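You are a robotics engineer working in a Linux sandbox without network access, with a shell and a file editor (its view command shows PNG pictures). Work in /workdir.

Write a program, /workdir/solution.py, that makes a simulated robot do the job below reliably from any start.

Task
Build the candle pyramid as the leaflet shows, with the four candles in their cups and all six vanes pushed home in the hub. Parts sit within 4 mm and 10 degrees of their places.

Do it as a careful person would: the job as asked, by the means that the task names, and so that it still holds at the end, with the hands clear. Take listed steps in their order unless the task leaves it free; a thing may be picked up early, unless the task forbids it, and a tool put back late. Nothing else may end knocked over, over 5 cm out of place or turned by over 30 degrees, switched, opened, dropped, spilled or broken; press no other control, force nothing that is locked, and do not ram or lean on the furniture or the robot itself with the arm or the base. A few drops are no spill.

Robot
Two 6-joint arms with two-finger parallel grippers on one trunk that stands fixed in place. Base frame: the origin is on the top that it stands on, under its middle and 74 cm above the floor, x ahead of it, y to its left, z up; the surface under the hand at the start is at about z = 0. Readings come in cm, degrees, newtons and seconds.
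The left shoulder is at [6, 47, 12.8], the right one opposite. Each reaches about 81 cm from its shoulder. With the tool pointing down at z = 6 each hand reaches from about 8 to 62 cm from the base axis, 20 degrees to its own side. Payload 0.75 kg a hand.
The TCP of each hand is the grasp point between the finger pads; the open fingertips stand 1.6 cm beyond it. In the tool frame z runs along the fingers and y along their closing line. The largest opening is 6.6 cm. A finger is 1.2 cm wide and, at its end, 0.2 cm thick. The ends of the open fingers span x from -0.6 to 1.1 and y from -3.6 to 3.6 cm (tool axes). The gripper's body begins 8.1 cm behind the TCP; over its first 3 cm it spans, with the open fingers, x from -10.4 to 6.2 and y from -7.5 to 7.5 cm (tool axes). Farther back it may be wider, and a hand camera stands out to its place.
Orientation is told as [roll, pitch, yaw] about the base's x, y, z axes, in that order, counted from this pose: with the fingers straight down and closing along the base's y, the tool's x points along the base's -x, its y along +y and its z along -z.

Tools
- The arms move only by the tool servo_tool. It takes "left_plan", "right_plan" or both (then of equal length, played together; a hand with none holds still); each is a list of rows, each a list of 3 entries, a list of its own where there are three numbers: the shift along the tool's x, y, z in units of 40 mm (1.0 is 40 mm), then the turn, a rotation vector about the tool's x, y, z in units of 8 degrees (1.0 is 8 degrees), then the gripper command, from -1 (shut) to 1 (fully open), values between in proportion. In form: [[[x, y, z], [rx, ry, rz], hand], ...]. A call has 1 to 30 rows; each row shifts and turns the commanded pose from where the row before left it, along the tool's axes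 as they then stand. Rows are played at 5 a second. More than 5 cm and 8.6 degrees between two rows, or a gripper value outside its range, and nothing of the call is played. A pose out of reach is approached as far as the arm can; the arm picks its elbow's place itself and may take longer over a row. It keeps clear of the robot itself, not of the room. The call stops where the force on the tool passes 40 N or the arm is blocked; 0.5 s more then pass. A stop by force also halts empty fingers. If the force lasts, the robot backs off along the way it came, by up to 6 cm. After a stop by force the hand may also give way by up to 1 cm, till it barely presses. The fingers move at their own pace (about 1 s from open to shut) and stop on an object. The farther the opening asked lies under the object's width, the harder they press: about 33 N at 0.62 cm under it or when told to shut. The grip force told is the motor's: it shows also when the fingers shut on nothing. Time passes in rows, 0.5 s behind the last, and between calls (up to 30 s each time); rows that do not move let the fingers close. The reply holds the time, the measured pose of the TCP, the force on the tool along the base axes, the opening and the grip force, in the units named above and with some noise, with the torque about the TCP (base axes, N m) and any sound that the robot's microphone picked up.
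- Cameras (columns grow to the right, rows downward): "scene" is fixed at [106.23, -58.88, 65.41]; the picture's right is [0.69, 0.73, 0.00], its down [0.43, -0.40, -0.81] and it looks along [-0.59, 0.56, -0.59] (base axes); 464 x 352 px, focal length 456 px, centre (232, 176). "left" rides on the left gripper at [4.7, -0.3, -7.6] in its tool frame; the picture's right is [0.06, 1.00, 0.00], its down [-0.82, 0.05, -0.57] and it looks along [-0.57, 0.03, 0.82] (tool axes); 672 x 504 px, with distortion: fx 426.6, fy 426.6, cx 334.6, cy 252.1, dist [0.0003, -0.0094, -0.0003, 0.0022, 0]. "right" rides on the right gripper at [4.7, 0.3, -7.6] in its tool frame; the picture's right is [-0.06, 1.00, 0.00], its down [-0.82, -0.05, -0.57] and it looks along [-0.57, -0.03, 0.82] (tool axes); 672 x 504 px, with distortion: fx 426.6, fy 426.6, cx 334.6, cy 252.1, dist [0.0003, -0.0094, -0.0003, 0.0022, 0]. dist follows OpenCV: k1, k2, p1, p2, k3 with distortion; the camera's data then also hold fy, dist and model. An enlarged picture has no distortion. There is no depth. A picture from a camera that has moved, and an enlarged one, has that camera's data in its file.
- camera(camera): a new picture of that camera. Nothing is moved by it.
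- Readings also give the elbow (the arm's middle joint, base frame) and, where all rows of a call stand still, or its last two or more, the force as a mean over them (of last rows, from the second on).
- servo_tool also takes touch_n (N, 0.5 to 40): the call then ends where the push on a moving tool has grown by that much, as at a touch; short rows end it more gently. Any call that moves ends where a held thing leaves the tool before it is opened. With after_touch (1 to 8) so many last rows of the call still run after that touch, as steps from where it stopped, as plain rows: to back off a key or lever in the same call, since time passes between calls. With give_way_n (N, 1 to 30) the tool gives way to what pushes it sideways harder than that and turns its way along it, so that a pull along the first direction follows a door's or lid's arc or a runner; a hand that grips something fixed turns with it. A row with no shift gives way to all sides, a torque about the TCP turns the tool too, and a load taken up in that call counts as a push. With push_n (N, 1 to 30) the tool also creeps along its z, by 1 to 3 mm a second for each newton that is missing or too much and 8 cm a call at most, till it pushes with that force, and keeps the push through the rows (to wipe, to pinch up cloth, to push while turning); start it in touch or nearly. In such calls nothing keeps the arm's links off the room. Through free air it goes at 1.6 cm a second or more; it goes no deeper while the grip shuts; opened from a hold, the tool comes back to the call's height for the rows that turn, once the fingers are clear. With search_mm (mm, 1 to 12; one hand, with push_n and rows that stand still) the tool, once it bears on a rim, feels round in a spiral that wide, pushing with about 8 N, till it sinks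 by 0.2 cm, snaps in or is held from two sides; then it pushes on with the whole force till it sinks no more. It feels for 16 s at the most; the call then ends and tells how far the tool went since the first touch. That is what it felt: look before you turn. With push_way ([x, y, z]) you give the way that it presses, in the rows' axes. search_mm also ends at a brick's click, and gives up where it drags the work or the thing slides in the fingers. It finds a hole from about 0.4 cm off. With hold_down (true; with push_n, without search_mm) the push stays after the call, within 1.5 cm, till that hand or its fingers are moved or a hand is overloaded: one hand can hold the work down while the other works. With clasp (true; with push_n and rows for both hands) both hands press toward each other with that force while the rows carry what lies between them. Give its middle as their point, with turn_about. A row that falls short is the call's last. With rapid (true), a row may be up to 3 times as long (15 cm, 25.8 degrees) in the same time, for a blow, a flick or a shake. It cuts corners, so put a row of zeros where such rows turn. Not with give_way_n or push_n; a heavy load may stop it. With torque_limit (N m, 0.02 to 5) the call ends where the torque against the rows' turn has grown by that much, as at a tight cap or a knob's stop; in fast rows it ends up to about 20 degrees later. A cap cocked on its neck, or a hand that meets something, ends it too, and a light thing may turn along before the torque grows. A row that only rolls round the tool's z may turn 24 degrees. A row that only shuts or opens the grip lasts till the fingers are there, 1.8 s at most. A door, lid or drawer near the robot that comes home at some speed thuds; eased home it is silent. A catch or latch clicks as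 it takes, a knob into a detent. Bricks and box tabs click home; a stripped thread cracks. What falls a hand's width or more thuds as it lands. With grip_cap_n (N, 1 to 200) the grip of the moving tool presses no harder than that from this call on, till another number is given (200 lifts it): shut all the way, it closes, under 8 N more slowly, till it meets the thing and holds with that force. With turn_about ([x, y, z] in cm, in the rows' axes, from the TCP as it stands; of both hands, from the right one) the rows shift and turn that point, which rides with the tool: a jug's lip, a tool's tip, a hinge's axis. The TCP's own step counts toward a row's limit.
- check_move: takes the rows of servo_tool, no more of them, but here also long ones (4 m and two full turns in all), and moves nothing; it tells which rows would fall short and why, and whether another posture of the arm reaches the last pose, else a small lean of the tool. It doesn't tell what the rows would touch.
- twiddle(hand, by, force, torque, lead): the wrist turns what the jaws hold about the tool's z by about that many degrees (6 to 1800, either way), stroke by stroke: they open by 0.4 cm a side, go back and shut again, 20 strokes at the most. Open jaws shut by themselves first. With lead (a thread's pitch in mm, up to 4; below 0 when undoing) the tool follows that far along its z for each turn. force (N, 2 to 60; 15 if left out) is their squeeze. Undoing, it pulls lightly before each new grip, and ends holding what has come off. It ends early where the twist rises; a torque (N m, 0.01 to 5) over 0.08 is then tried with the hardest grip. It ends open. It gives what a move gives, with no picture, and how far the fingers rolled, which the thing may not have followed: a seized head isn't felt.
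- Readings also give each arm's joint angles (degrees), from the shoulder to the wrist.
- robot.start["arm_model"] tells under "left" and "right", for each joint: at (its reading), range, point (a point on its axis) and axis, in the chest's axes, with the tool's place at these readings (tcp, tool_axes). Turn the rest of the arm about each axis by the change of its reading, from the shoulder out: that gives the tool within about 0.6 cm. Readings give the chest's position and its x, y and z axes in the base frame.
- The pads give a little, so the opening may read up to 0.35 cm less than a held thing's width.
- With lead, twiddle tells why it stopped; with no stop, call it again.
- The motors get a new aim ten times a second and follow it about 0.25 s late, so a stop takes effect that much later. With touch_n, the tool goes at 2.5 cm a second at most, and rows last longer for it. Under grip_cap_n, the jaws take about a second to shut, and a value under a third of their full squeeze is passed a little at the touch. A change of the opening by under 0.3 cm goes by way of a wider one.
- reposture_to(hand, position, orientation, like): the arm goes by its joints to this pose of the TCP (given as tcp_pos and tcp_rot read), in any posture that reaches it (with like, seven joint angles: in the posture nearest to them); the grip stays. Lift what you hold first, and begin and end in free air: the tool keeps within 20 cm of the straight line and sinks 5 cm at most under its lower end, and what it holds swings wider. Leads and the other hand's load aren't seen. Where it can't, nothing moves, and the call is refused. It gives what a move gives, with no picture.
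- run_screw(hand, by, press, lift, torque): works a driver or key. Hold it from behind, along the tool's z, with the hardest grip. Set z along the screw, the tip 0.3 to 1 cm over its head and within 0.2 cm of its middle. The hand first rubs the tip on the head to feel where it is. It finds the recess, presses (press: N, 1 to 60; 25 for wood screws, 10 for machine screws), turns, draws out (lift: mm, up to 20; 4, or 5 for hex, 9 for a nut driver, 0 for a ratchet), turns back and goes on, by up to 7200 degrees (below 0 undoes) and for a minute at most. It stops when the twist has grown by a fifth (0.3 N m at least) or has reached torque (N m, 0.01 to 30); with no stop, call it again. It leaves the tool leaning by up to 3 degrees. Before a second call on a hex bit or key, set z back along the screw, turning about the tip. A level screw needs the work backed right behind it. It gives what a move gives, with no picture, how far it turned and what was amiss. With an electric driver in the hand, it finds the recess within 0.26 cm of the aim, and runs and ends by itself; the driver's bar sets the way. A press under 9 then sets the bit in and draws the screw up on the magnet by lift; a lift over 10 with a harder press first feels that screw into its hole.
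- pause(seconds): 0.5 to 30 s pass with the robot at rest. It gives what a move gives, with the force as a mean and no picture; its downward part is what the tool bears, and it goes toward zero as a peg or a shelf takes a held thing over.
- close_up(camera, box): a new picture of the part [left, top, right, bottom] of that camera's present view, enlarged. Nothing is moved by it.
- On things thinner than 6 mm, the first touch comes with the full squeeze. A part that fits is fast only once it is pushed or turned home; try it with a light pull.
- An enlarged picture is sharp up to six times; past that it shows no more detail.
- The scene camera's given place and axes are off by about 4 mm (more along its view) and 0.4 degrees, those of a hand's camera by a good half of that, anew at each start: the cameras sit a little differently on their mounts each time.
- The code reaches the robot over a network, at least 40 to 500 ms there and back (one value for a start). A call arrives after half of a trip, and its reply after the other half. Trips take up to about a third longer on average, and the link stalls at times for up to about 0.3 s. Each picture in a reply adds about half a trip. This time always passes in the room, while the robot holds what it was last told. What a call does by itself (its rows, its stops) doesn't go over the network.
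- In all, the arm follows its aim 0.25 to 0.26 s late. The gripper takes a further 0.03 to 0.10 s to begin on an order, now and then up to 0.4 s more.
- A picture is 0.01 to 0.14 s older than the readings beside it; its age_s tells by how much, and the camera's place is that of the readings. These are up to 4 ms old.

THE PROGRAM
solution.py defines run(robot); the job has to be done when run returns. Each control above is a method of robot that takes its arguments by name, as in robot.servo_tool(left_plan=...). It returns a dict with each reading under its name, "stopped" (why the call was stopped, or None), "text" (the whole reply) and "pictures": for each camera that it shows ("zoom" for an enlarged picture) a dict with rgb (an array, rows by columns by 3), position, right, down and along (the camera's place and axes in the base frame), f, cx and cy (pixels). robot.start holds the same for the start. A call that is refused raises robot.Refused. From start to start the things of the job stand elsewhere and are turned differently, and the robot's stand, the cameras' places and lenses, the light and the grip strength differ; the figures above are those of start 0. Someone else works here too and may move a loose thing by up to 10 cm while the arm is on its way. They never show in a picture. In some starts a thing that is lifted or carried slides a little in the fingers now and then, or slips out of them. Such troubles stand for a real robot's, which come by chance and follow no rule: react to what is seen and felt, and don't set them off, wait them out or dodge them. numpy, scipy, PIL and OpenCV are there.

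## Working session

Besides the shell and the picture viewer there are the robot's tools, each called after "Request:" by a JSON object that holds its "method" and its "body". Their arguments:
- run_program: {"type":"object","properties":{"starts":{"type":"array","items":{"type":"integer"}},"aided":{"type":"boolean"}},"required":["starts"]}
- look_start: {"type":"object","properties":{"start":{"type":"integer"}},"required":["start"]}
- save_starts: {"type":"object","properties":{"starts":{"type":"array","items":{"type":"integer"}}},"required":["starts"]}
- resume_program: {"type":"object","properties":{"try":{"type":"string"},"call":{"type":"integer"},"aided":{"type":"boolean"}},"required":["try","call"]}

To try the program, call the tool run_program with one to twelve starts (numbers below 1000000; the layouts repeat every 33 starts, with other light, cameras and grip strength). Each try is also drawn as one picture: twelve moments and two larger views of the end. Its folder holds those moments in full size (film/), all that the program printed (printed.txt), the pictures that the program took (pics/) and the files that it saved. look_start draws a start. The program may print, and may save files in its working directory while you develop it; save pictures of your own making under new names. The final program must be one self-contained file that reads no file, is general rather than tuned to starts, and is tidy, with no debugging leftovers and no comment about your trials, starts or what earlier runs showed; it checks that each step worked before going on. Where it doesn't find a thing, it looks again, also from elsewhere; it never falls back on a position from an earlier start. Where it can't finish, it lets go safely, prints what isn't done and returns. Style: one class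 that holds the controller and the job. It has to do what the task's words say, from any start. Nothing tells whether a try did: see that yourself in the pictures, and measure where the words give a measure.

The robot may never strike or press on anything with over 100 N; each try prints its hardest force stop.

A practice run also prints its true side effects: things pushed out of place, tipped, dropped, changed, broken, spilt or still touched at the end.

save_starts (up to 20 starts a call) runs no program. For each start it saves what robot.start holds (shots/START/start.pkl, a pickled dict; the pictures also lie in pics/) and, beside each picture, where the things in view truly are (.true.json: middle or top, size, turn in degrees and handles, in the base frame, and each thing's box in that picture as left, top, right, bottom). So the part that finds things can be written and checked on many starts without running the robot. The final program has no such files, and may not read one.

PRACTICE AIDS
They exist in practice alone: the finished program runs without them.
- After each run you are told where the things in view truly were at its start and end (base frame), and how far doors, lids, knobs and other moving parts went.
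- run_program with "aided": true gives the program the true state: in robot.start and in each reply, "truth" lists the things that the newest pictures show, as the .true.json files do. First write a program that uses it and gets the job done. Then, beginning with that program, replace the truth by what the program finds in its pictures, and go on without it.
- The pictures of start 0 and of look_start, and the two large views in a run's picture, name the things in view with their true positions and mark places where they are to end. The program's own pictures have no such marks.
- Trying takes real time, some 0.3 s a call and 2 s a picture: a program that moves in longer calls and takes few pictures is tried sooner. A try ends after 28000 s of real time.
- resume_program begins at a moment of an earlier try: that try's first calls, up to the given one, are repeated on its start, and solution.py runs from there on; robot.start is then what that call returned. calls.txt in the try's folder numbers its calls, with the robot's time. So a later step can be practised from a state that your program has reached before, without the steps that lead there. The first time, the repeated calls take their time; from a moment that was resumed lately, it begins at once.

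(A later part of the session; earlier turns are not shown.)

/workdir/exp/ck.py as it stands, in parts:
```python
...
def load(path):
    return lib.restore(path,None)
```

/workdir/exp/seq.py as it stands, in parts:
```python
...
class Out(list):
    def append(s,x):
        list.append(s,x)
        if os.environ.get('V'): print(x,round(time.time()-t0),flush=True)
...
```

Request:
{"method": "run_program", "body": {"starts": [300,301,302,303,304,305,306,307,308,309,310,311]}}

```text
start 300: the program ran to its end; ended at 1227 s after 690 calls; force stops 0; side effects: none; picture: runs/038_start300/film.png
truly, at the start (base frame, cm): pyramid foot middle [48.1, -6.3, 2.9], turned 10.0 degrees; tree turntable middle [64.9, -29.3, 3.8], turned -116.0 degrees; turned post middle [52.5, -36.8, 2.2], turned 75.0 degrees; turned post middle [57.5, -36.9, 2.2], turned 75.0 degrees; pyramid yoke middle [66.1, 0.4, 2.0], turned -118.0 degrees; brass shaft middle [46.6, -32.2, 2.6], turned 179.0 degrees; small beeswax candle middle [39.4, -41.2, 4.3], turned 89.0 degrees; small beeswax candle middle [39.5, -36.4, 4.3], turned 89.0 degrees; small beeswax candle middle [39.6, -31.6, 4.3], turned 89.0 degrees; small beeswax candle middle [39.6, -26.8, 4.3], turned 89.0 degrees; vane hub middle [33.0, -31.6, 3.0], turned 94.0 degrees; pyramid vane middle [44.3, 8.3, 2.1], turned 89.0 degrees; pyramid vane middle [44.4, 14.5, 2.1], turned 89.0 degrees; pyramid vane middle [44.4, 20.7, 2.1], turned 89.0 degrees; pyramid vane middle [44.5, 26.9, 2.1], turned 89.0 degrees; pyramid vane middle [58.4, 14.3, 2.1], turned 89.0 degrees
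truly, at the end (base frame, cm): pyramid foot middle [48.1, -6.2, 2.9], turned 10.0 degrees; tree turntable middle [48.1, -6.2, 5.4], turned -170.0 degrees; turned post middle [54.2, -5.2, 10.0], turned 99.0 degrees; turned post middle [42.0, -7.3, 10.0], turned 100.0 degrees; pyramid yoke middle [48.2, -6.2, 16.1], turned -170.0 degrees; brass shaft middle [48.1, -6.2, 11.5], turned -3.0 degrees; small beeswax candle middle [51.9, -0.9, 5.9], turned -175.0 degrees; small beeswax candle middle [42.7, -2.4, 5.9], turned -178.0 degrees; small beeswax candle middle [53.5, -10.1, 5.9], turned 148.0 degrees; vane hub middle [48.2, -6.2, 20.6], turned -78.0 degrees; pyramid vane middle [43.7, -10.1, 21.3], turned 132.0 degrees; pyramid vane middle [53.9, -8.1, 21.2], turned -109.0 degrees; pyramid vane middle [47.1, -0.2, 21.2], turned 11.0 degrees; pyramid vane middle [42.5, -4.3, 21.3], turned 74.0 degrees; pyramid vane middle [49.4, -12.1, 21.3], turned -169.0 degrees; pyramid vane middle [52.8, -2.2, 21.2], turned -49.0 degrees
The pyramid is built.

start 301: the program ran to its end; ended at 933 s after 684 calls; force stops 0; side effects: none; picture: runs/038_start301/film.png
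truly, at the start (base frame, cm): pyramid foot middle [45.0, -0.4, 2.9], turned 106.0 degrees; tree turntable middle [66.3, -13.5, 3.8], turned 73.0 degrees; turned post middle [54.0, -26.5, 2.2], turned 28.0 degrees; turned post middle [59.0, -26.5, 2.2], turned 28.0 degrees; pyramid yoke middle [65.7, 9.4, 2.0], turned -126.0 degrees; brass shaft middle [48.0, -22.0, 2.6], turned 180.0 degrees; small beeswax candle middle [41.0, -31.0, 4.3], turned 90.0 degrees; small beeswax candle middle [41.0, -26.2, 4.3], turned 90.0 degrees; small beeswax candle middle [41.0, -21.4, 4.3], turned 90.0 degrees; small beeswax candle middle [41.0, -16.6, 4.3], turned 90.0 degrees; vane hub middle [33.3, -27.1, 3.0], turned 14.0 degrees; pyramid vane middle [45.2, 18.5, 2.1], turned 90.0 degrees; pyramid vane middle [45.2, 24.7, 2.1], turned 90.0 degrees; pyramid vane middle [45.2, 30.9, 2.1], turned 90.0 degrees; pyramid vane middle [45.2, 37.1, 2.1], turned 90.0 degrees; pyramid vane middle [59.2, 24.7, 2.1], turned 90.0 degrees
truly, at the end (base frame, cm): pyramid foot middle [45.0, -0.4, 2.9], turned 107.0 degrees; tree turntable middle [45.0, -0.4, 5.4], turned 107.0 degrees; turned post middle [43.2, 5.5, 10.0], turned 106.0 degrees; turned post middle [46.8, -6.3, 10.0], turned 107.0 degrees; pyramid yoke middle [45.0, -0.4, 16.1], turned -74.0 degrees; brass shaft middle [45.0, -0.4, 11.5], turned 23.0 degrees; small beeswax candle middle [41.9, -6.2, 5.9], turned -140.0 degrees; small beeswax candle middle [48.1, 5.4, 5.9], turned -16.0 degrees; small beeswax candle middle [39.2, 2.7, 5.9], turned 60.0 degrees; small beeswax candle middle [50.8, -3.5, 5.9], turned -100.0 degrees; vane hub middle [45.1, -0.4, 20.6], turned 1.0 degrees; pyramid vane middle [48.1, -5.6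, 21.2], turned -150.0 degrees; pyramid vane middle [51.2, -0.4, 21.2], turned -90.0 degrees; pyramid vane middle [42.1, 4.9, 21.3], turned 31.0 degrees; pyramid vane middle [39.1, -0.4, 21.3], turned 92.0 degrees; pyramid vane middle [42.1, -5.6, 21.3], turned 151.0 degrees
The pyramid is built.

start 302: the program ran to its end; ended at 1011 s after 829 calls; force stops 0; side effects: none; picture: runs/038_start302/film.png
truly, at the start (base frame, cm): pyramid foot middle [49.0, 5.0, 2.9], turned 90.0 degrees; tree turntable middle [66.9, -13.7, 3.8], turned -178.0 degrees; turned post middle [54.0, -26.5, 2.2], turned 31.0 degrees; turned post middle [59.0, -26.5, 2.2], turned 31.0 degrees; pyramid yoke middle [69.6, 21.7, 1.5], turned 85.0 degrees; brass shaft middle [48.0, -22.0, 2.6], turned 180.0 degrees; small beeswax candle middle [41.0, -31.0, 4.3], turned 90.0 degrees; small beeswax candle middle [41.0, -26.2, 4.3], turned 90.0 degrees; small beeswax candle middle [41.0, -21.4, 4.3], turned 90.0 degrees; small beeswax candle middle [41.0, -16.6, 4.3], turned 90.0 degrees; vane hub middle [41.5, -9.5, 4.4], turned 90.0 degrees; pyramid vane middle [45.2, 18.5, 2.1], turned 90.0 degrees; pyramid vane middle [45.2, 24.7, 2.1], turned 90.0 degrees; pyramid vane middle [45.2, 30.9, 2.1], turned 90.0 degrees; pyramid vane middle [45.2, 37.1, 2.1], turned 90.0 degrees; pyramid vane middle [59.2, 24.7, 2.1], turned 90.0 degrees
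truly, at the end (base frame, cm): pyramid foot middle [49.0, 5.0, 2.9], turned 90.0 degrees; tree turntable middle [49.0, 5.0, 5.4], turned -89.0 degrees; turned post middle [49.0, 11.2, 10.0], turned 91.0 degrees; turned post middle [49.0, -1.2, 10.0], turned 90.0 degrees; pyramid yoke middle [49.0, 5.1, 16.1], turned 90.0 degrees; brass shaft middle [49.0, 5.0, 11.5], turned 53.0 degrees; small beeswax candle middle [44.3, 0.4, 5.9], turned -76.0 degrees; small beeswax candle middle [53.7, 0.3, 5.9], turned -113.0 degrees; small beeswax candle middle [44.4, 9.7, 5.9], turned -166.0 degrees; small beeswax candle middle [53.7, 9.7, 5.9], turned 89.0 degrees; vane hub middle [49.1, 5.1, 20.6], turned 161.0 degrees; pyramid vane middle [44.6, 1.2, 21.4], turned 134.0 degrees; pyramid vane middle [53.8, 9.0, 21.2], turned -50.0 degrees; pyramid vane middle [48.1, 11.1, 21.2], turned 10.0 degrees; pyramid vane middle [43.5, 7.2, 21.3], turned 71.0 degrees; pyramid vane middle [54.8, 3.0, 21.2], turned -110.0 degrees
The pyramid is built.

start 303: the program ran to its end; ended at 911 s after 749 calls; force stops 0; side effects: none; picture: runs/038_start303/film.png
truly, at the start (base frame, cm): pyramid foot middle [49.5, 4.5, 2.9], turned 91.0 degrees; tree turntable middle [67.2, -30.2, 3.8], turned 79.0 degrees; turned post middle [55.0, -26.9, 2.2], turned 40.0 degrees; turned post middle [60.0, -26.8, 2.2], turned 40.0 degrees; pyramid yoke middle [63.4, -8.5, 2.0], turned -109.0 degrees; brass shaft middle [49.0, -22.5, 2.6], turned -179.0 degrees; small beeswax candle middle [42.1, -31.6, 4.3], turned 91.0 degrees; small beeswax candle middle [42.0, -26.8, 4.3], turned 91.0 degrees; small beeswax candle middle [41.9, -22.0, 4.3], turned 91.0 degrees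; small beeswax candle middle [41.9, -17.2, 4.3], turned 91.0 degrees; vane hub middle [42.3, -10.1, 4.4], turned 91.0 degrees; pyramid vane middle [45.5, 17.9, 2.1], turned 91.0 degrees; pyramid vane middle [45.4, 24.1, 2.1], turned 91.0 degrees; pyramid vane middle [45.3, 30.3, 2.1], turned 91.0 degrees; pyramid vane middle [45.2, 36.5, 2.1], turned 91.0 degrees; pyramid vane middle [59.4, 24.4, 2.1], turned 91.0 degrees
truly, at the end (base frame, cm): pyramid foot middle [49.5, 4.5, 2.9], turned 91.0 degrees; tree turntable middle [49.5, 4.5, 5.4], turned 90.0 degrees; turned post middle [49.6, -1.7, 10.0], turned 91.0 degrees; turned post middle [49.4, 10.7, 10.0], turned 89.0 degrees; pyramid yoke middle [49.5, 4.4, 16.1], turned -89.0 degrees; brass shaft middle [49.5, 4.4, 11.5], turned 79.0 degrees; small beeswax candle middle [44.9, -0.2, 5.9], turned 91.0 degrees; small beeswax candle middle [54.3, -0.1, 5.9], turned -114.0 degrees; small beeswax candle middle [44.7, 9.1, 5.9], turned -158.0 degrees; small beeswax candle middle [54.1, 9.2, 5.9], turned 92.0 degrees; vane hub middle [49.6, 4.3, 20.6], turned -38.0 degrees; pyramid vane middle [43.9, 2.1, 21.3], turned 112.0 degrees; pyramid vane middle [55.2, 6.4, 21.2], turned -69.0 degrees; pyramid vane middle [50.5, 10.2, 21.3], turned -8.0 degrees; pyramid vane middle [44.9, 8.0, 21.4], turned 54.0 degrees; pyramid vane middle [48.8, -1.7, 21.3], turned 175.0 degrees
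The pyramid is built.

start 304: the program ran to its end; ended at 1456 s after 885 calls; force stops 0; side effects: none; picture: runs/038_start304/film.png
truly, at the start (base frame, cm): pyramid foot middle [47.7, 1.7, 2.9], turned 90.0 degrees; tree turntable middle [63.9, -16.7, 3.8], turned -167.0 degrees; turned post middle [52.6, -29.9, 2.2], turned 40.0 degrees; turned post middle [57.6, -29.9, 2.2], turned 40.0 degrees; pyramid yoke middle [64.2, -2.7, 2.0], turned 133.0 degrees; brass shaft middle [46.7, -25.3, 2.6], turned 180.0 degrees; small beeswax candle middle [39.6, -34.3, 4.3], turned 90.0 degrees; small beeswax candle middle [39.6, -29.5, 4.3], turned 90.0 degrees; small beeswax candle middle [39.6, -24.7, 4.3], turned 90.0 degrees; small beeswax candle middle [39.7, -19.9, 4.3], turned 90.0 degrees; vane hub middle [43.8, -11.5, 4.4], turned 86.0 degrees; pyramid vane middle [44.0, 15.2, 2.1], turned 90.0 degrees; pyramid vane middle [44.0, 21.4, 2.1], turned 90.0 degrees; pyramid vane middle [44.0, 27.6, 2.1], turned 90.0 degrees; pyramid vane middle [44.0, 33.8, 2.1], turned 90.0 degrees; pyramid vane middle [58.0, 21.3, 2.1], turned 90.0 degrees
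truly, at the end (base frame, cm): pyramid foot middle [47.7, 1.6, 2.9], turned 90.0 degrees; tree turntable middle [47.7, 1.6, 5.4], turned -90.0 degrees; turned post middle [47.8, 7.9, 10.0], turned 90.0 degrees; turned post middle [47.8, -4.5, 10.0], turned 91.0 degrees; pyramid yoke middle [47.8, 1.7, 16.1], turned 90.0 degrees; brass shaft middle [47.8, 1.7, 11.5], turned 102.0 degrees; small beeswax candle middle [52.4, 6.3, 5.9], turned 108.0 degrees; small beeswax candle middle [52.4, -3.0, 5.9], turned 89.0 degrees; small beeswax candle middle [43.1, -3.0, 5.9], turned 81.0 degrees; small beeswax candle middle [43.1, 6.4, 5.9], turned -166.0 degrees; vane hub middle [48.0, 1.7, 20.6], turned 151.0 degrees; pyramid vane middle [53.2, -1.4, 21.2], turned -120.0 degrees; pyramid vane middle [53.2, 4.7, 21.1], turned -60.0 degrees; pyramid vane middle [42.8, 4.7, 21.3], turned 61.0 degrees; pyramid vane middle [42.8, -1.4, 21.4], turned 123.0 degrees; pyramid vane middle [48.0, -4.3, 21.3], turned -180.0 degrees
The pyramid is built.

start 305: the program ran to its end; ended at 1106 s after 685 calls; force stops 0; side effects: none; picture: runs/038_start305/film.png
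truly, at the start (base frame, cm): pyramid foot middle [44.1, -7.7, 2.9], turned 90.0 degrees; tree turntable middle [58.8, -17.7, 3.8], turned 89.0 degrees; turned post middle [53.0, -33.1, 2.2], turned 24.0 degrees; turned post middle [58.0, -33.2, 2.2], turned 24.0 degrees; pyramid yoke middle [65.8, -3.9, 2.0], turned 79.0 degrees; brass shaft middle [47.1, -28.5, 2.6], turned 179.0 degrees; small beeswax candle middle [39.9, -37.4, 4.3], turned 89.0 degrees; small beeswax candle middle [40.0, -32.6, 4.3], turned 89.0 degrees; small beeswax candle middle [40.1, -27.8, 4.3], turned 89.0 degrees; small beeswax candle middle [40.2, -23.0, 4.3], turned 89.0 degrees; vane hub middle [70.1, -27.1, 2.9], turned 98.0 degrees; pyramid vane middle [45.1, 12.0, 2.1], turned 89.0 degrees; pyramid vane middle [45.2, 18.2, 2.1], turned 89.0 degrees; pyramid vane middle [45.3, 24.4, 2.1], turned 89.0 degrees; pyramid vane middle [45.4, 30.6, 2.1], turned 89.0 degrees; pyramid vane middle [59.2, 18.0, 2.1], turned 89.0 degrees
truly, at the end (base frame, cm): pyramid foot middle [44.1, -7.8, 2.9], turned 90.0 degrees; tree turntable middle [44.1, -7.7, 5.4], turned 91.0 degrees; turned post middle [44.1, -1.6, 10.0], turned 89.0 degrees; turned post middle [44.1, -14.0, 10.0], turned 89.0 degrees; pyramid yoke middle [44.1, -7.7, 16.1], turned 90.0 degrees; brass shaft middle [44.1, -7.8, 11.5], turned 79.0 degrees; small beeswax candle middle [39.4, -12.4, 5.9], turned -121.0 degrees; small beeswax candle middle [48.8, -12.5, 5.9], turned -59.0 degrees; small beeswax candle middle [48.8, -3.1, 5.9], turned 115.0 degrees; small beeswax candle middle [39.5, -3.1, 5.9], turned 83.0 degrees; vane hub middle [44.2, -7.8, 20.6], turned -78.0 degrees; pyramid vane middle [39.6, -11.8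, 21.3], turned 132.0 degrees; pyramid vane middle [49.9, -9.7, 21.2], turned -108.0 degrees; pyramid vane middle [43.0, -1.9, 21.3], turned 12.0 degrees; pyramid vane middle [38.5, -5.9, 21.3], turned 72.0 degrees; pyramid vane middle [45.4, -13.7, 21.2], turned -168.0 degrees
The pyramid is built.

start 306: the program ran to its end; ended at 1085 s after 716 calls; force stops 0; side effects: none; picture: runs/038_start306/film.png
truly, at the start (base frame, cm): pyramid foot middle [48.4, 3.4, 2.9], turned 3.0 degrees; tree turntable middle [66.4, -21.4, 3.8], turned 9.0 degrees; turned post middle [54.0, -26.5, 2.2], turned 58.0 degrees; turned post middle [59.0, -26.5, 2.2], turned 58.0 degrees; pyramid yoke middle [65.3, -2.1, 2.0], turned 92.0 degrees; brass shaft middle [48.0, -22.0, 2.6], turned 180.0 degrees; small beeswax candle middle [41.0, -31.0, 4.3], turned 90.0 degrees; small beeswax candle middle [41.0, -26.2, 4.3], turned 90.0 degrees; small beeswax candle middle [41.0, -21.4, 4.3], turned 90.0 degrees; small beeswax candle middle [41.0, -16.6, 4.3], turned 90.0 degrees; vane hub middle [31.6, -28.0, 3.0], turned -111.0 degrees; pyramid vane middle [45.2, 18.5, 2.1], turned 90.0 degrees; pyramid vane middle [45.2, 24.7, 2.1], turned 90.0 degrees; pyramid vane middle [45.2, 30.9, 2.1], turned 90.0 degrees; pyramid vane middle [45.2, 37.1, 2.1], turned 90.0 degrees; pyramid vane middle [59.2, 24.7, 2.1], turned 90.0 degrees
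truly, at the end (base frame, cm): pyramid foot middle [48.4, 3.4, 2.9], turned 4.0 degrees; tree turntable middle [48.4, 3.5, 5.4], turned 4.0 degrees; turned post middle [54.6, 3.8, 10.0], turned 4.0 degrees; turned post middle [42.2, 3.0, 10.0], turned 4.0 degrees; pyramid yoke middle [48.4, 3.3, 16.1], turned 4.0 degrees; brass shaft middle [48.4, 3.4, 11.5], turned 113.0 degrees; small beeswax candle middle [44.0, -1.5, 5.9], turned 171.0 degrees; small beeswax candle middle [52.8, 8.3, 5.9], turned 66.0 degrees; small beeswax candle middle [53.3, -0.9, 5.9], turned 161.0 degrees; small beeswax candle middle [43.5, 7.8, 5.9], turned 34.0 degrees; vane hub middle [48.5, 3.2, 20.6], turned -162.0 degrees; pyramid vane middle [54.3, 5.0, 21.2], turned -73.0 degrees; pyramid vane middle [53.0, -0.8, 21.2], turned -131.0 degrees; pyramid vane middle [49.8, 9.1, 21.3], turned -12.0 degrees; pyramid vane middle [44.1, 7.3, 21.4], turned 49.0 degrees; pyramid vane middle [47.3, -2.7, 21.2], turned 170.0 degrees
The pyramid is built.

start 307: the program ran to its end; ended at 1064 s after 878 calls; force stops 0; side effects: none; picture: runs/038_start307/film.png
truly, at the start (base frame, cm): pyramid foot middle [49.2, 5.9, 2.9], turned 89.0 degrees; tree turntable middle [55.4, -11.5, 3.8], turned 141.0 degrees; turned post middle [53.6, -25.7, 2.2], turned 22.0 degrees; turned post middle [58.6, -25.8, 2.2], turned 22.0 degrees; pyramid yoke middle [65.9, 5.7, 2.0], turned 47.0 degrees; brass shaft middle [47.7, -21.1, 2.6], turned 179.0 degrees; small beeswax candle middle [40.5, -30.0, 4.3], turned 89.0 degrees; small beeswax candle middle [40.6, -25.2, 4.3], turned 89.0 degrees; small beeswax candle middle [40.7, -20.4, 4.3], turned 89.0 degrees; small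 beeswax candle middle [40.7, -15.6, 4.3], turned 89.0 degrees; vane hub middle [41.4, -8.5, 4.4], turned 89.0 degrees; pyramid vane middle [45.6, 19.5, 2.1], turned 89.0 degrees; pyramid vane middle [45.7, 25.7, 2.1], turned 89.0 degrees; pyramid vane middle [45.8, 31.9, 2.1], turned 89.0 degrees; pyramid vane middle [46.0, 38.1, 2.1], turned 89.0 degrees; pyramid vane middle [59.7, 25.4, 2.1], turned 89.0 degrees
truly, at the end (base frame, cm): pyramid foot middle [49.2, 5.9, 2.9], turned 89.0 degrees; tree turntable middle [49.2, 5.9, 5.4], turned -91.0 degrees; turned post middle [49.3, 12.1, 10.0], turned 90.0 degrees; turned post middle [49.1, -0.3, 10.0], turned 0.0 degrees; pyramid yoke middle [49.2, 5.9, 16.1], turned 89.0 degrees; brass shaft middle [49.2, 5.9, 11.5], turned 69.0 degrees; small beeswax candle middle [44.4, 1.3, 5.9], turned -150.0 degrees; small beeswax candle middle [53.7, 1.1, 5.9], turned -121.0 degrees; small beeswax candle middle [44.6, 10.7, 5.9], turned -165.0 degrees; small beeswax candle middle [54.0, 10.5, 5.9], turned 77.0 degrees; vane hub middle [49.2, 6.0, 20.6], turned 149.0 degrees; pyramid vane middle [49.0, -0.1, 21.3], turned 179.0 degrees; pyramid vane middle [54.5, 8.8, 21.2], turned -61.0 degrees; pyramid vane middle [44.1, 9.1, 21.3], turned 59.0 degrees; pyramid vane middle [43.9, 3.1, 21.3], turned 119.0 degrees; pyramid vane middle [54.4, 2.8, 21.2], turned -121.0 degrees
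The pyramid is built.

start 308: the program ran to its end; ended at 2450 s after 1081 calls; force stops 0; side effects: none; picture: runs/038_start308/film.png
truly, at the start (base frame, cm): pyramid foot middle [49.7, 3.0, 2.9], turned 92.0 degrees; tree turntable middle [65.5, -13.8, 3.8], turned 4.0 degrees; turned post middle [55.6, -28.4, 2.2], turned 33.0 degrees; turned post middle [60.6, -28.2, 2.2], turned 33.0 degrees; pyramid yoke middle [67.3, 6.0, 2.0], turned 100.0 degrees; brass shaft middle [49.6, -24.1, 2.6], turned -178.0 degrees; small beeswax candle middle [42.8, -33.3, 4.3], turned 92.0 degrees; small beeswax candle middle [42.6, -28.5, 4.3], turned 92.0 degrees; small beeswax candle middle [42.5, -23.7, 4.3], turned 92.0 degrees; small beeswax candle middle [42.4, -18.9, 4.3], turned 92.0 degrees; vane hub middle [42.7, -11.8, 4.4], turned 92.0 degrees; pyramid vane middle [45.5, 16.3, 2.1], turned 92.0 degrees; pyramid vane middle [45.4, 22.5, 2.1], turned 92.0 degrees; pyramid vane middle [45.2, 28.7, 2.1], turned 92.0 degrees; pyramid vane middle [45.0, 34.9, 2.1], turned 92.0 degrees; pyramid vane middle [59.4, 22.9, 2.1], turned 92.0 degrees
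truly, at the end (base frame, cm): pyramid foot middle [49.7, 2.9, 2.9], turned 92.0 degrees; tree turntable middle [49.8, 2.9, 5.4], turned 90.0 degrees; turned post middle [49.9, -3.3, 10.0], turned 89.0 degrees; turned post middle [49.8, 9.9, 10.0], turned 92.0 degrees; pyramid yoke middle [46.3, 5.9, 9.8], turned 61.0 degrees; brass shaft middle [49.0, 10.5, 6.9], turned 134.0 degrees; small beeswax candle middle [45.2, -1.8, 5.9], turned 97.0 degrees; small beeswax candle middle [54.5, -1.5, 5.9], turned -126.0 degrees; small beeswax candle middle [45.0, 7.5, 5.9], turned -172.0 degrees; small beeswax candle middle [54.3, 7.7, 5.9], turned 95.0 degrees; vane hub middle [44.5, 3.1, 11.5], turned -109.0 degrees; pyramid vane middle [39.1, 3.3, 8.3], turned 102.0 degrees; pyramid vane middle [43.6, -1.4, 4.0], turned 130.0 degrees; pyramid vane middle [45.2, 28.7, 2.1], turned 92.0 degrees; pyramid vane middle [45.0, 34.9, 2.1], turned 92.0 degrees; pyramid vane middle [40.1, 13.6, 2.1], turned -29.0 degrees
Not done: yoke, shaft, hub, vane, vane, vane, vane, vane, vane. Last trouble: the yoke is not where it was.

start 309: the program ran to its end; ended at 1273 s after 805 calls; force stops 0; side effects: none; picture: runs/038_start309/film.png
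truly, at the start (base frame, cm): pyramid foot middle [53.6, 4.4, 2.9], turned 88.0 degrees; tree turntable middle [71.9, -13.4, 3.8], turned 63.0 degrees; turned post middle [57.8, -27.2, 2.2], turned 73.0 degrees; turned post middle [62.8, -27.4, 2.2], turned 73.0 degrees; pyramid yoke middle [71.7, 6.5, 2.0], turned -79.0 degrees; brass shaft middle [52.0, -22.6, 2.6], turned 178.0 degrees; small beeswax candle middle [44.7, -31.4, 4.3], turned 88.0 degrees; small beeswax candle middle [44.8, -26.6, 4.3], turned 88.0 degrees; small beeswax candle middle [44.9, -21.8, 4.3], turned 88.0 degrees; small beeswax candle middle [45.1, -17.0, 4.3], turned 88.0 degrees; vane hub middle [37.5, -21.2, 3.0], turned 10.0 degrees; pyramid vane middle [50.2, 18.0, 2.1], turned 88.0 degrees; pyramid vane middle [50.4, 24.2, 2.1], turned 88.0 degrees; pyramid vane middle [50.6, 30.4, 2.1], turned 88.0 degrees; pyramid vane middle [50.7, 36.6, 2.1], turned 88.0 degrees; pyramid vane middle [64.4, 23.8, 2.1], turned 88.0 degrees
truly, at the end (base frame, cm): pyramid foot middle [53.7, 4.4, 2.9], turned 88.0 degrees; tree turntable middle [53.7, 4.4, 5.4], turned 89.0 degrees; turned post middle [53.9, 10.6, 10.0], turned 79.0 degrees; turned post middle [53.5, -1.8, 10.0], turned 89.0 degrees; pyramid yoke middle [53.7, 4.5, 16.1], turned -92.0 degrees; brass shaft middle [53.6, 4.4, 11.5], turned 59.0 degrees; small beeswax candle middle [58.5, 9.0, 5.9], turned 123.0 degrees; small beeswax candle middle [58.2, -0.4, 5.9], turned 55.0 degrees; small beeswax candle middle [48.9, -0.1, 5.9], turned 122.0 degrees; small beeswax candle middle [49.2, 9.3, 5.9], turned 125.0 degrees; vane hub middle [53.7, 4.5, 20.6], turned 81.0 degrees; pyramid vane middle [58.2, 0.5, 21.2], turned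 -130.0 degrees; pyramid vane middle [59.3, 6.5, 21.2], turned -70.0 degrees; pyramid vane middle [48.0, 2.4, 21.3], turned 112.0 degrees; pyramid vane middle [49.1, 8.4, 21.3], turned 50.0 degrees; pyramid vane middle [52.6, -1.5, 21.3], turned 170.0 degrees
The pyramid is built.

start 310: the program ran to its end; ended at 1175 s after 781 calls; force stops 0; side effects: none; picture: runs/038_start310/film.png
truly, at the start (base frame, cm): pyramid foot middle [49.0, -0.3, 2.9], turned 92.0 degrees; tree turntable middle [67.4, -22.3, 3.8], turned -108.0 degrees; turned post middle [55.0, -31.7, 2.2], turned 31.0 degrees; turned post middle [60.0, -31.5, 2.2], turned 31.0 degrees; pyramid yoke middle [61.0, 6.5, 2.0], turned -85.0 degrees; brass shaft middle [48.9, -27.3, 2.6], turned -178.0 degrees; small beeswax candle middle [42.2, -36.6, 4.3], turned 92.0 degrees; small beeswax candle middle [42.0, -31.8, 4.3], turned 92.0 degrees; small beeswax candle middle [41.9, -27.0, 4.3], turned 92.0 degrees; small beeswax candle middle [41.7, -22.2, 4.3], turned 92.0 degrees; vane hub middle [36.6, -31.0, 4.4], turned -172.0 degrees; pyramid vane middle [44.8, 13.0, 2.1], turned 92.0 degrees; pyramid vane middle [44.6, 19.2, 2.1], turned 92.0 degrees; pyramid vane middle [44.4, 25.4, 2.1], turned 92.0 degrees; pyramid vane middle [44.2, 31.6, 2.1], turned 92.0 degrees; pyramid vane middle [58.6, 19.7, 2.1], turned 92.0 degrees
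truly, at the end (base frame, cm): pyramid foot middle [49.1, -0.3, 2.9], turned 92.0 degrees; tree turntable middle [49.1, -0.3, 5.4], turned -88.0 degrees; turned post middle [49.3, -6.5, 10.0], turned 92.0 degrees; turned post middle [48.9, 5.9, 10.0], turned 92.0 degrees; pyramid yoke middle [49.1, -0.4, 16.1], turned -88.0 degrees; brass shaft middle [49.1, -0.3, 11.5], turned 13.0 degrees; small beeswax candle middle [53.9, -4.9, 5.9], turned 80.0 degrees; small beeswax candle middle [44.6, -5.1, 5.9], turned -161.0 degrees; small beeswax candle middle [44.2, 4.2, 5.9], turned -151.0 degrees; small beeswax candle middle [53.5, 4.5, 5.9], turned 91.0 degrees; vane hub middle [49.2, -0.3, 20.6], turned -126.0 degrees; pyramid vane middle [45.6, -5.1, 21.3], turned 144.0 degrees; pyramid vane middle [55.2, -1.1, 21.2], turned -97.0 degrees; pyramid vane middle [52.9, 4.5, 21.2], turned -37.0 degrees; pyramid vane middle [43.3, 0.4, 21.3], turned 84.0 degrees; pyramid vane middle [51.6, -5.9, 21.2], turned -157.0 degrees
The pyramid is built.

start 311: the program ran to its end; ended at 1291 s after 838 calls; force stops 0; side effects: none; picture: runs/038_start311/film.png
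truly, at the start (base frame, cm): pyramid foot middle [49.6, 4.4, 2.9], turned 91.0 degrees; tree turntable middle [67.5, -22.2, 3.8], turned -178.0 degrees; turned post middle [54.9, -27.1, 2.2], turned 62.0 degrees; turned post middle [59.9, -27.0, 2.2], turned 62.0 degrees; pyramid yoke middle [65.0, -11.3, 2.0], turned -27.0 degrees; brass shaft middle [48.9, -22.6, 2.6], turned -179.0 degrees; small beeswax candle middle [42.0, -31.7, 4.3], turned 91.0 degrees; small beeswax candle middle [41.9, -26.9, 4.3], turned 91.0 degrees; small beeswax candle middle [41.9, -22.1, 4.3], turned 91.0 degrees; small beeswax candle middle [41.8, -17.3, 4.3], turned 91.0 degrees; vane hub middle [33.5, -23.6, 2.4], turned -84.0 degrees; pyramid vane middle [45.7, 17.9, 2.1], turned 91.0 degrees; pyramid vane middle [45.6, 24.1, 2.1], turned 91.0 degrees; pyramid vane middle [45.6, 30.3, 2.1], turned 91.0 degrees; pyramid vane middle [45.5, 36.5, 2.1], turned 91.0 degrees; pyramid vane middle [59.6, 24.2, 2.1], turned 91.0 degrees
truly, at the end (base frame, cm): pyramid foot middle [49.6, 4.4, 2.9], turned 90.0 degrees; tree turntable middle [49.6, 4.4, 5.4], turned -91.0 degrees; turned post middle [49.7, -1.8, 10.0], turned -90.0 degrees; turned post middle [49.6, 10.6, 10.0], turned 90.0 degrees; pyramid yoke middle [49.7, 4.4, 16.1], turned 90.0 degrees; brass shaft middle [49.6, 4.4, 11.5], turned 62.0 degrees; small beeswax candle middle [54.3, -0.2, 5.9], turned 68.0 degrees; small beeswax candle middle [45.0, 9.0, 5.9], turned -163.0 degrees; small beeswax candle middle [54.2, 9.1, 5.9], turned 88.0 degrees; vane hub middle [49.7, 4.4, 20.6], turned -54.0 degrees; pyramid vane middle [53.2, -0.5, 21.2], turned -144.0 degrees; pyramid vane middle [55.7, 5.0, 21.2], turned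 -84.0 degrees; pyramid vane middle [52.3, 9.9, 21.2], turned -24.0 degrees; pyramid vane middle [43.7, 3.9, 21.3], turned 97.0 degrees; pyramid vane middle [47.2, -1.0, 21.3], turned 156.0 degrees; pyramid vane middle [46.3, 9.4, 21.3], turned 36.0 degrees
The pyramid is built.
```

View /workdir/runs/038_start308/film.png

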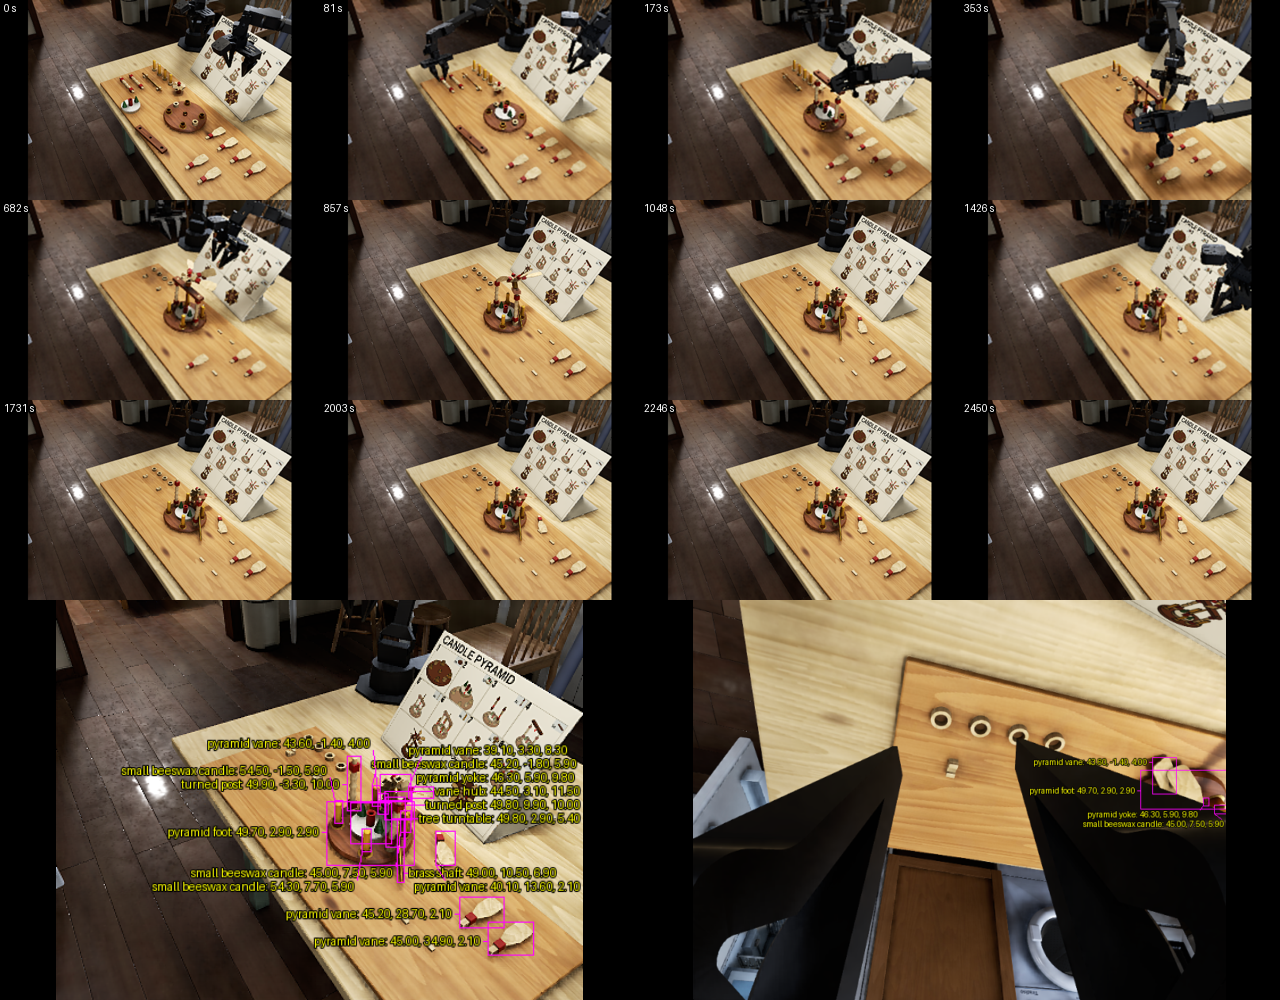

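```bash
cd /workdir; cp -r src src_v7; cp solution.py solution_v7_final.py; ls runs/038_start308; ls runs/038_start308/film; ls runs/038_start308/pics | wc -l; head -c 1500 runs/038_start308/calls.txt; ls runs/038_start308/pics | head
```

```text
calls.txt
film
film.png
pics
printed.txt
solution.py
00_0s.png
01_81s.png
02_173s.png
03_353s.png
04_682s.png
05_857s.png
06_1048s.png
07_1426s.png
08_1731s.png
09_2003s.png
10_2246s.png
11_2450s.png
1188
1 0.8 s reposture_to
2 7.1 s servo_tool
3 7.9 s reposture_to
4 12.5 s servo_tool
5 12.7 s camera
6 12.9 s close_up
7 13.1 s close_up
8 13.3 s close_up
9 13.5 s close_up
10 13.7 s close_up
11 13.9 s close_up
12 14.1 s close_up
13 14.3 s close_up
14 14.5 s close_up
15 14.7 s close_up
16 21.2 s camera
17 25.4 s servo_tool
18 25.5 s camera
19 25.9 s camera
20 31.2 s servo_tool
21 31.3 s camera
22 40.0 s servo_tool
23 40.1 s camera
24 40.4 s close_up
25 41.9 s servo_tool
26 44.2 s servo_tool
27 45.2 s servo_tool
28 46.8 s servo_tool
29 47.0 s camera
30 53.8 s servo_tool
31 54.7 s servo_tool
32 54.8 s camera
33 55.1 s close_up
34 55.4 s close_up
35 56.4 s servo_tool
36 57.5 s servo_tool
37 58.3 s servo_tool
38 59.1 s servo_tool
39 60.6 s servo_tool
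40 60.7 s camera
41 61.1 s close_up
42 61.3 s close_up
43 62.7 s servo_tool
44 62.8 s camera
45 63.2 s close_up
46 63.4 s close_up
47 64.6 s servo_tool
48 66.5 s servo_tool
49 66.6 s close_up
50 66.8 s close_up
51 67.0 s camera
52 74.2 s servo_tool
53 76.7 s servo_tool
54 76.8 s camera
55 77.0 s close_up
56 78.8 s servo_tool
57 81.0 s servo_tool
58 82.0 s servo_tool
59 83.5 s servo_tool
60 83.6 s camera
61 90.4 s servo_tool
62 94.5 s servo_tool
63 94.6 s camera
64 94.8 s close_up
65 96.8 s servo_tool
66 96.9 s close_up
67 97.9 s servo_tool
68 98.7 s servo_tool
69 99.6 s servo_tool
70 100.4 s servo_tool
71 101.7 s servo_tool
72 101.8 s camera
73 102.0 s close_up
74 102.2 s close_up
75 103.8 s servo_tool
76 103.9 s camera
77 104.3 s close_000_left.json
000_left.png
000_right.json
000_right.png
000_scene.json
000_scene.png
007_scene.json
007_scene.png
008_zoom.json
008_zoom.png
```

```bash
cd /workdir/runs/038_start308; awk '$2>520 && $2<1060' calls.txt | awk '{printf "%s:%s:%s ", $1,int($2),substr($4,1,2)}'; echo; cat pics/007_scene.json; ls pics | sed -n '600,640p' | tr '\n' ' '
```

```text
376:521:se 377:521:cl 378:523:se 379:523:cl 380:524:se 381:525:se 382:526:se 383:526:ca 384:527:cl 385:527:cl 386:529:se 387:529:ca 388:529:cl 389:530:cl 390:531:se 391:533:se 392:533:cl 393:533:cl 394:534:ca 395:539:se 396:540:ca 397:540:cl 398:541:se 399:542:se 400:544:se 401:546:se 402:547:se 403:548:se 404:549:se 405:550:se 406:550:ca 407:556:se 408:562:se 409:562:ca 410:563:cl 411:567:se 412:567:cl 413:568:se 414:569:se 415:570:se 416:570:ca 417:570:cl 418:571:cl 419:572:se 420:573:ca 421:573:cl 422:573:cl 423:576:se 424:578:se 425:578:cl 426:578:ca 427:578:cl 428:586:se 429:586:ca 430:586:cl 431:588:se 432:590:se 433:591:se 434:592:se 435:593:se 436:594:se 437:595:ca 438:602:se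 439:603:se 440:603:ca 441:604:cl 442:609:se 443:609:cl 444:611:se 445:611:cl 446:613:se 447:614:se 448:614:se 449:615:se 450:616:se 451:617:se 452:619:se 453:619:ca 454:619:cl 455:619:cl 456:621:se 457:621:ca 458:622:cl 459:622:cl 460:624:se 461:626:se 462:626:cl 463:626:ca 464:626:cl 465:634:se 466:637:se 467:637:ca 468:637:cl 469:639:se 470:641:se 471:642:se 472:643:se 473:644:se 474:645:se 475:645:ca 476:652:se 477:655:se 478:655:ca 479:655:cl 480:659:se 481:659:cl 482:660:se 483:661:se 484:662:se 485:663:se 486:664:se 487:665:se 488:666:se 489:667:se 490:668:se 491:668:ca 492:669:cl 493:669:cl 494:671:se 495:671:ca 496:671:cl 497:672:cl 498:673:se 499:675:se 500:675:cl 501:675:ca 502:675:cl 503:682:se 504:683:se 505:685:se 506:690:se 507:691:se 508:692:cl 509:698:se 510:698:ca 511:698:cl 512:700:se 513:702:se 514:703:se 515:705:se 516:705:ca 517:712:se 518:714:se 519:714:ca 520:714:cl 521:715:cl 522:716:se 523:717:se 524:718:se 525:719:se 526:720:se 527:720:ca 528:721:cl 529:721:cl 530:722:se 531:723:ca 532:723:cl 533:723:cl 534:726:se 535:726:cl 536:728:se 537:729:se 538:730:se 539:730:se 540:732:se 541:733:se 542:733:ca 543:733:cl 544:734:cl 545:735:se 546:735:ca 547:735:cl 548:736:cl 549:739:se 550:739:cl 551:740:se 552:741:se 553:742:se 554:744:se 555:744:ca 556:744:cl 557:745:cl 558:746:se 559:746:ca 560:746:cl 561:747:cl 562:749:se 563:749:cl 564:751:se 565:752:se 566:752:ca 567:752:cl 568:753:cl 569:754:se 570:754:ca 571:755:cl 572:755:cl 573:758:se 574:758:cl 575:760:se 576:761:se 577:761:ca 578:762:cl 579:762:cl 580:763:se 581:764:ca 582:764:cl 583:764:cl 584:767:se 585:767:cl 586:769:se 587:769:se 588:771:se 589:772:se 590:772:ca 591:772:cl 592:773:cl 593:774:se 594:774:ca 595:775:cl 596:775:cl 597:779:se 598:779:cl 599:780:se 600:781:se 601:782:se 602:784:se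 603:784:ca 604:784:cl 605:785:cl 606:786:se 607:786:ca 608:786:cl 609:787:cl 610:790:se 611:790:cl 612:791:se 613:793:se 614:793:ca 615:793:cl 616:794:cl 617:795:se 618:802:se 619:804:se 620:809:se 621:810:cl 622:810:ca 623:810:cl 624:810:cl 625:810:cl 626:811:cl 627:811:cl 628:811:cl 629:811:cl 630:812:cl 631:812:cl 632:813:cl 633:818:se 634:819:cl 635:821:se 636:821:cl 637:821:cl 638:824:se 639:824:cl 640:826:se 641:826:cl 642:826:cl 643:829:se 644:830:cl 645:832:se 646:832:cl 647:833:cl 648:835:se 649:835:cl 650:837:se 651:837:cl 652:838:cl 653:841:se 654:841:cl 655:844:se 656:844:cl 657:844:cl 658:848:se 659:848:cl 660:851:se 661:851:cl 662:857:se 663:857:ca 664:857:cl 665:857:cl 666:858:cl 667:858:cl 668:858:cl 669:858:cl 670:858:cl 671:859:cl 672:859:cl 673:893:se 674:893:ca 675:911:se 676:912:ca 677:922:se 678:922:ca 679:934:se 680:934:ca 681:948:se 682:948:ca 683:954:se 684:954:ca 685:970:se 686:970:ca 687:970:cl 688:972:se 689:974:se 690:975:se 691:977:se 692:977:ca 693:978:cl 694:982:se 695:982:ca 696:983:cl 697:987:se 698:987:cl 699:993:se 700:999:se 701:1000:ca 702:1000:cl 703:1000:cl 704:1000:cl 705:1001:cl 706:1001:cl 707:1001:cl 708:1001:cl 709:1001:cl 710:1002:cl 711:1003:cl 712:1005:se 713:1005:cl 714:1006:cl 715:1009:se 716:1009:cl 717:1015:se 718:1015:cl 719:1016:cl 720:1018:se 721:1018:cl 722:1020:se 723:1020:cl 724:1020:cl 725:1025:se 726:1025:cl 727:1031:se 728:1032:se 729:1032:cl 730:1039:se 731:1042:se 732:1047:se 733:1047:ca 734:1047:cl 735:1048:cl 736:1048:cl 737:1048:cl 738:1048:cl 739:1049:cl 740:1049:cl 741:1049:cl 742:1049:cl 
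{"position": [95.92, 60.47, 72.22], "right": [-0.8524, 0.5228, 0.0], "down": [0.3384, 0.5517, -0.7623], "along": [-0.3986, -0.6498, -0.6472], "f": 440.8, "cx": 232.0, "cy": 176.0, "age_s": 0.119}485_zoom.png 488_zoom.json 488_zoom.png 490_zoom.json 490_zoom.png 498_left.json 498_left.png 499_zoom.json 499_zoom.png 500_zoom.json 500_zoom.png 502_left.json 502_left.png 503_zoom.json 503_zoom.png 504_zoom.json 504_zoom.png 507_zoom.json 507_zoom.png 508_left.json 508_left.png 509_zoom.json 509_zoom.png 512_left.json 512_left.png 513_zoom.json 513_zoom.png 521_left.json 521_left.png 524_left.json 524_left.png 525_zoom.json 525_zoom.png 527_zoom.json 527_zoom.png 537_left.json 537_left.png 538_zoom.json 538_zoom.png 539_zoom.json 539_zoom.png 
```

```bash
cd /workdir; cat > exp/sheet.py <<'E'
import sys,glob,json,cv2,numpy as np
run,a,b=sys.argv[1],int(sys.argv[2]),int(sys.argv[3]); which=sys.argv[4]; cols=int(sys.argv[5]); w=int(sys.argv[6]); step=int(sys.argv[7]) if len(sys.argv)>7 else 1
d=f'/workdir/runs/{run}/'
calls=[l.split() for l in open(d+'calls.txt') if l.split()[-1] in('camera','close_up')]
fs=sorted([f for f in glob.glob(d+'pics/*.png') if '/000_' not in f],key=lambda f:int(f.split('/')[-1].split('_')[0]))
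sp=json.load(open(d+'pics/000_scene.json'))['position']
print(len(calls),len(fs))
ims=[]
for c,f in zip(calls,fs):
    if a<=int(c[0])<=b:
        j=json.load(open(f[:-3]+'json')); k='s' if np.allclose(j['position'],sp,atol=.1) else 'h' if 'zoom' in f else 'w'
        if k in which:
            im=cv2.resize(cv2.imread(f),(w,w*3//4),interpolation=cv2.INTER_AREA); cv2.putText(im,f'{c[0]} {c[1]}',(4,14),0,.5,(0,255,0),1); ims.append(im)
ims=ims[::step]
while len(ims)%cols: ims.append(ims[0]*0)
cv2.imwrite('/workdir/m.png',np.vstack([np.hstack(ims[i:i+cols]) for i in range(0,len(ims),cols)])); print(len(ims))
E
python3 exp/sheet.py 038_start308 492 622 s 6 260
```

```text
591 591
24
```

View /workdir/m.png

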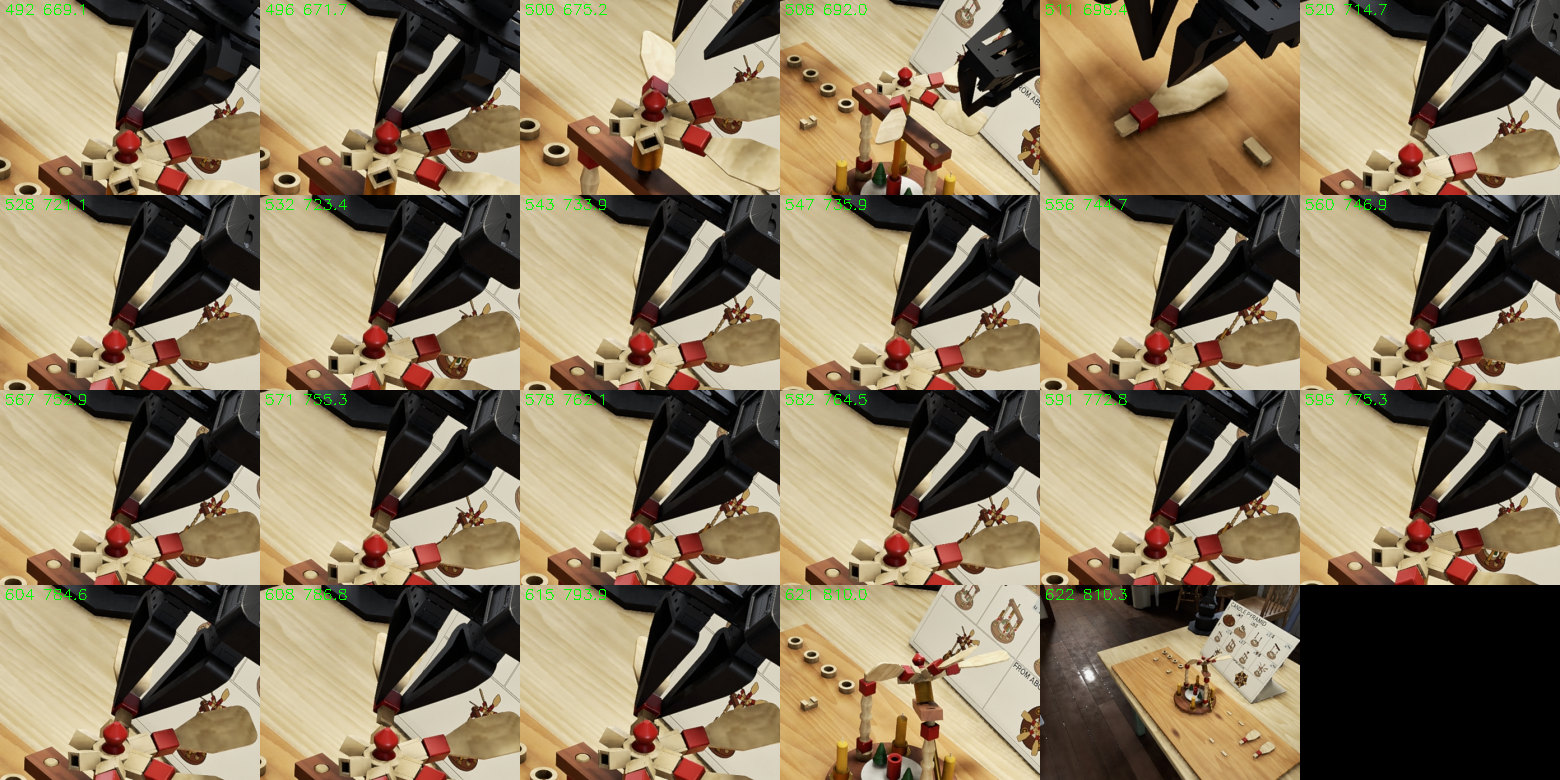

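```bash
cd /workdir; python3 exp/sheet.py 038_start308 519 622 h 5 320; cp m.png m2.png; python3 exp/sheet.py 038_start308 519 622 w 5 320
```

```text
591 591
25
591 591
20
```

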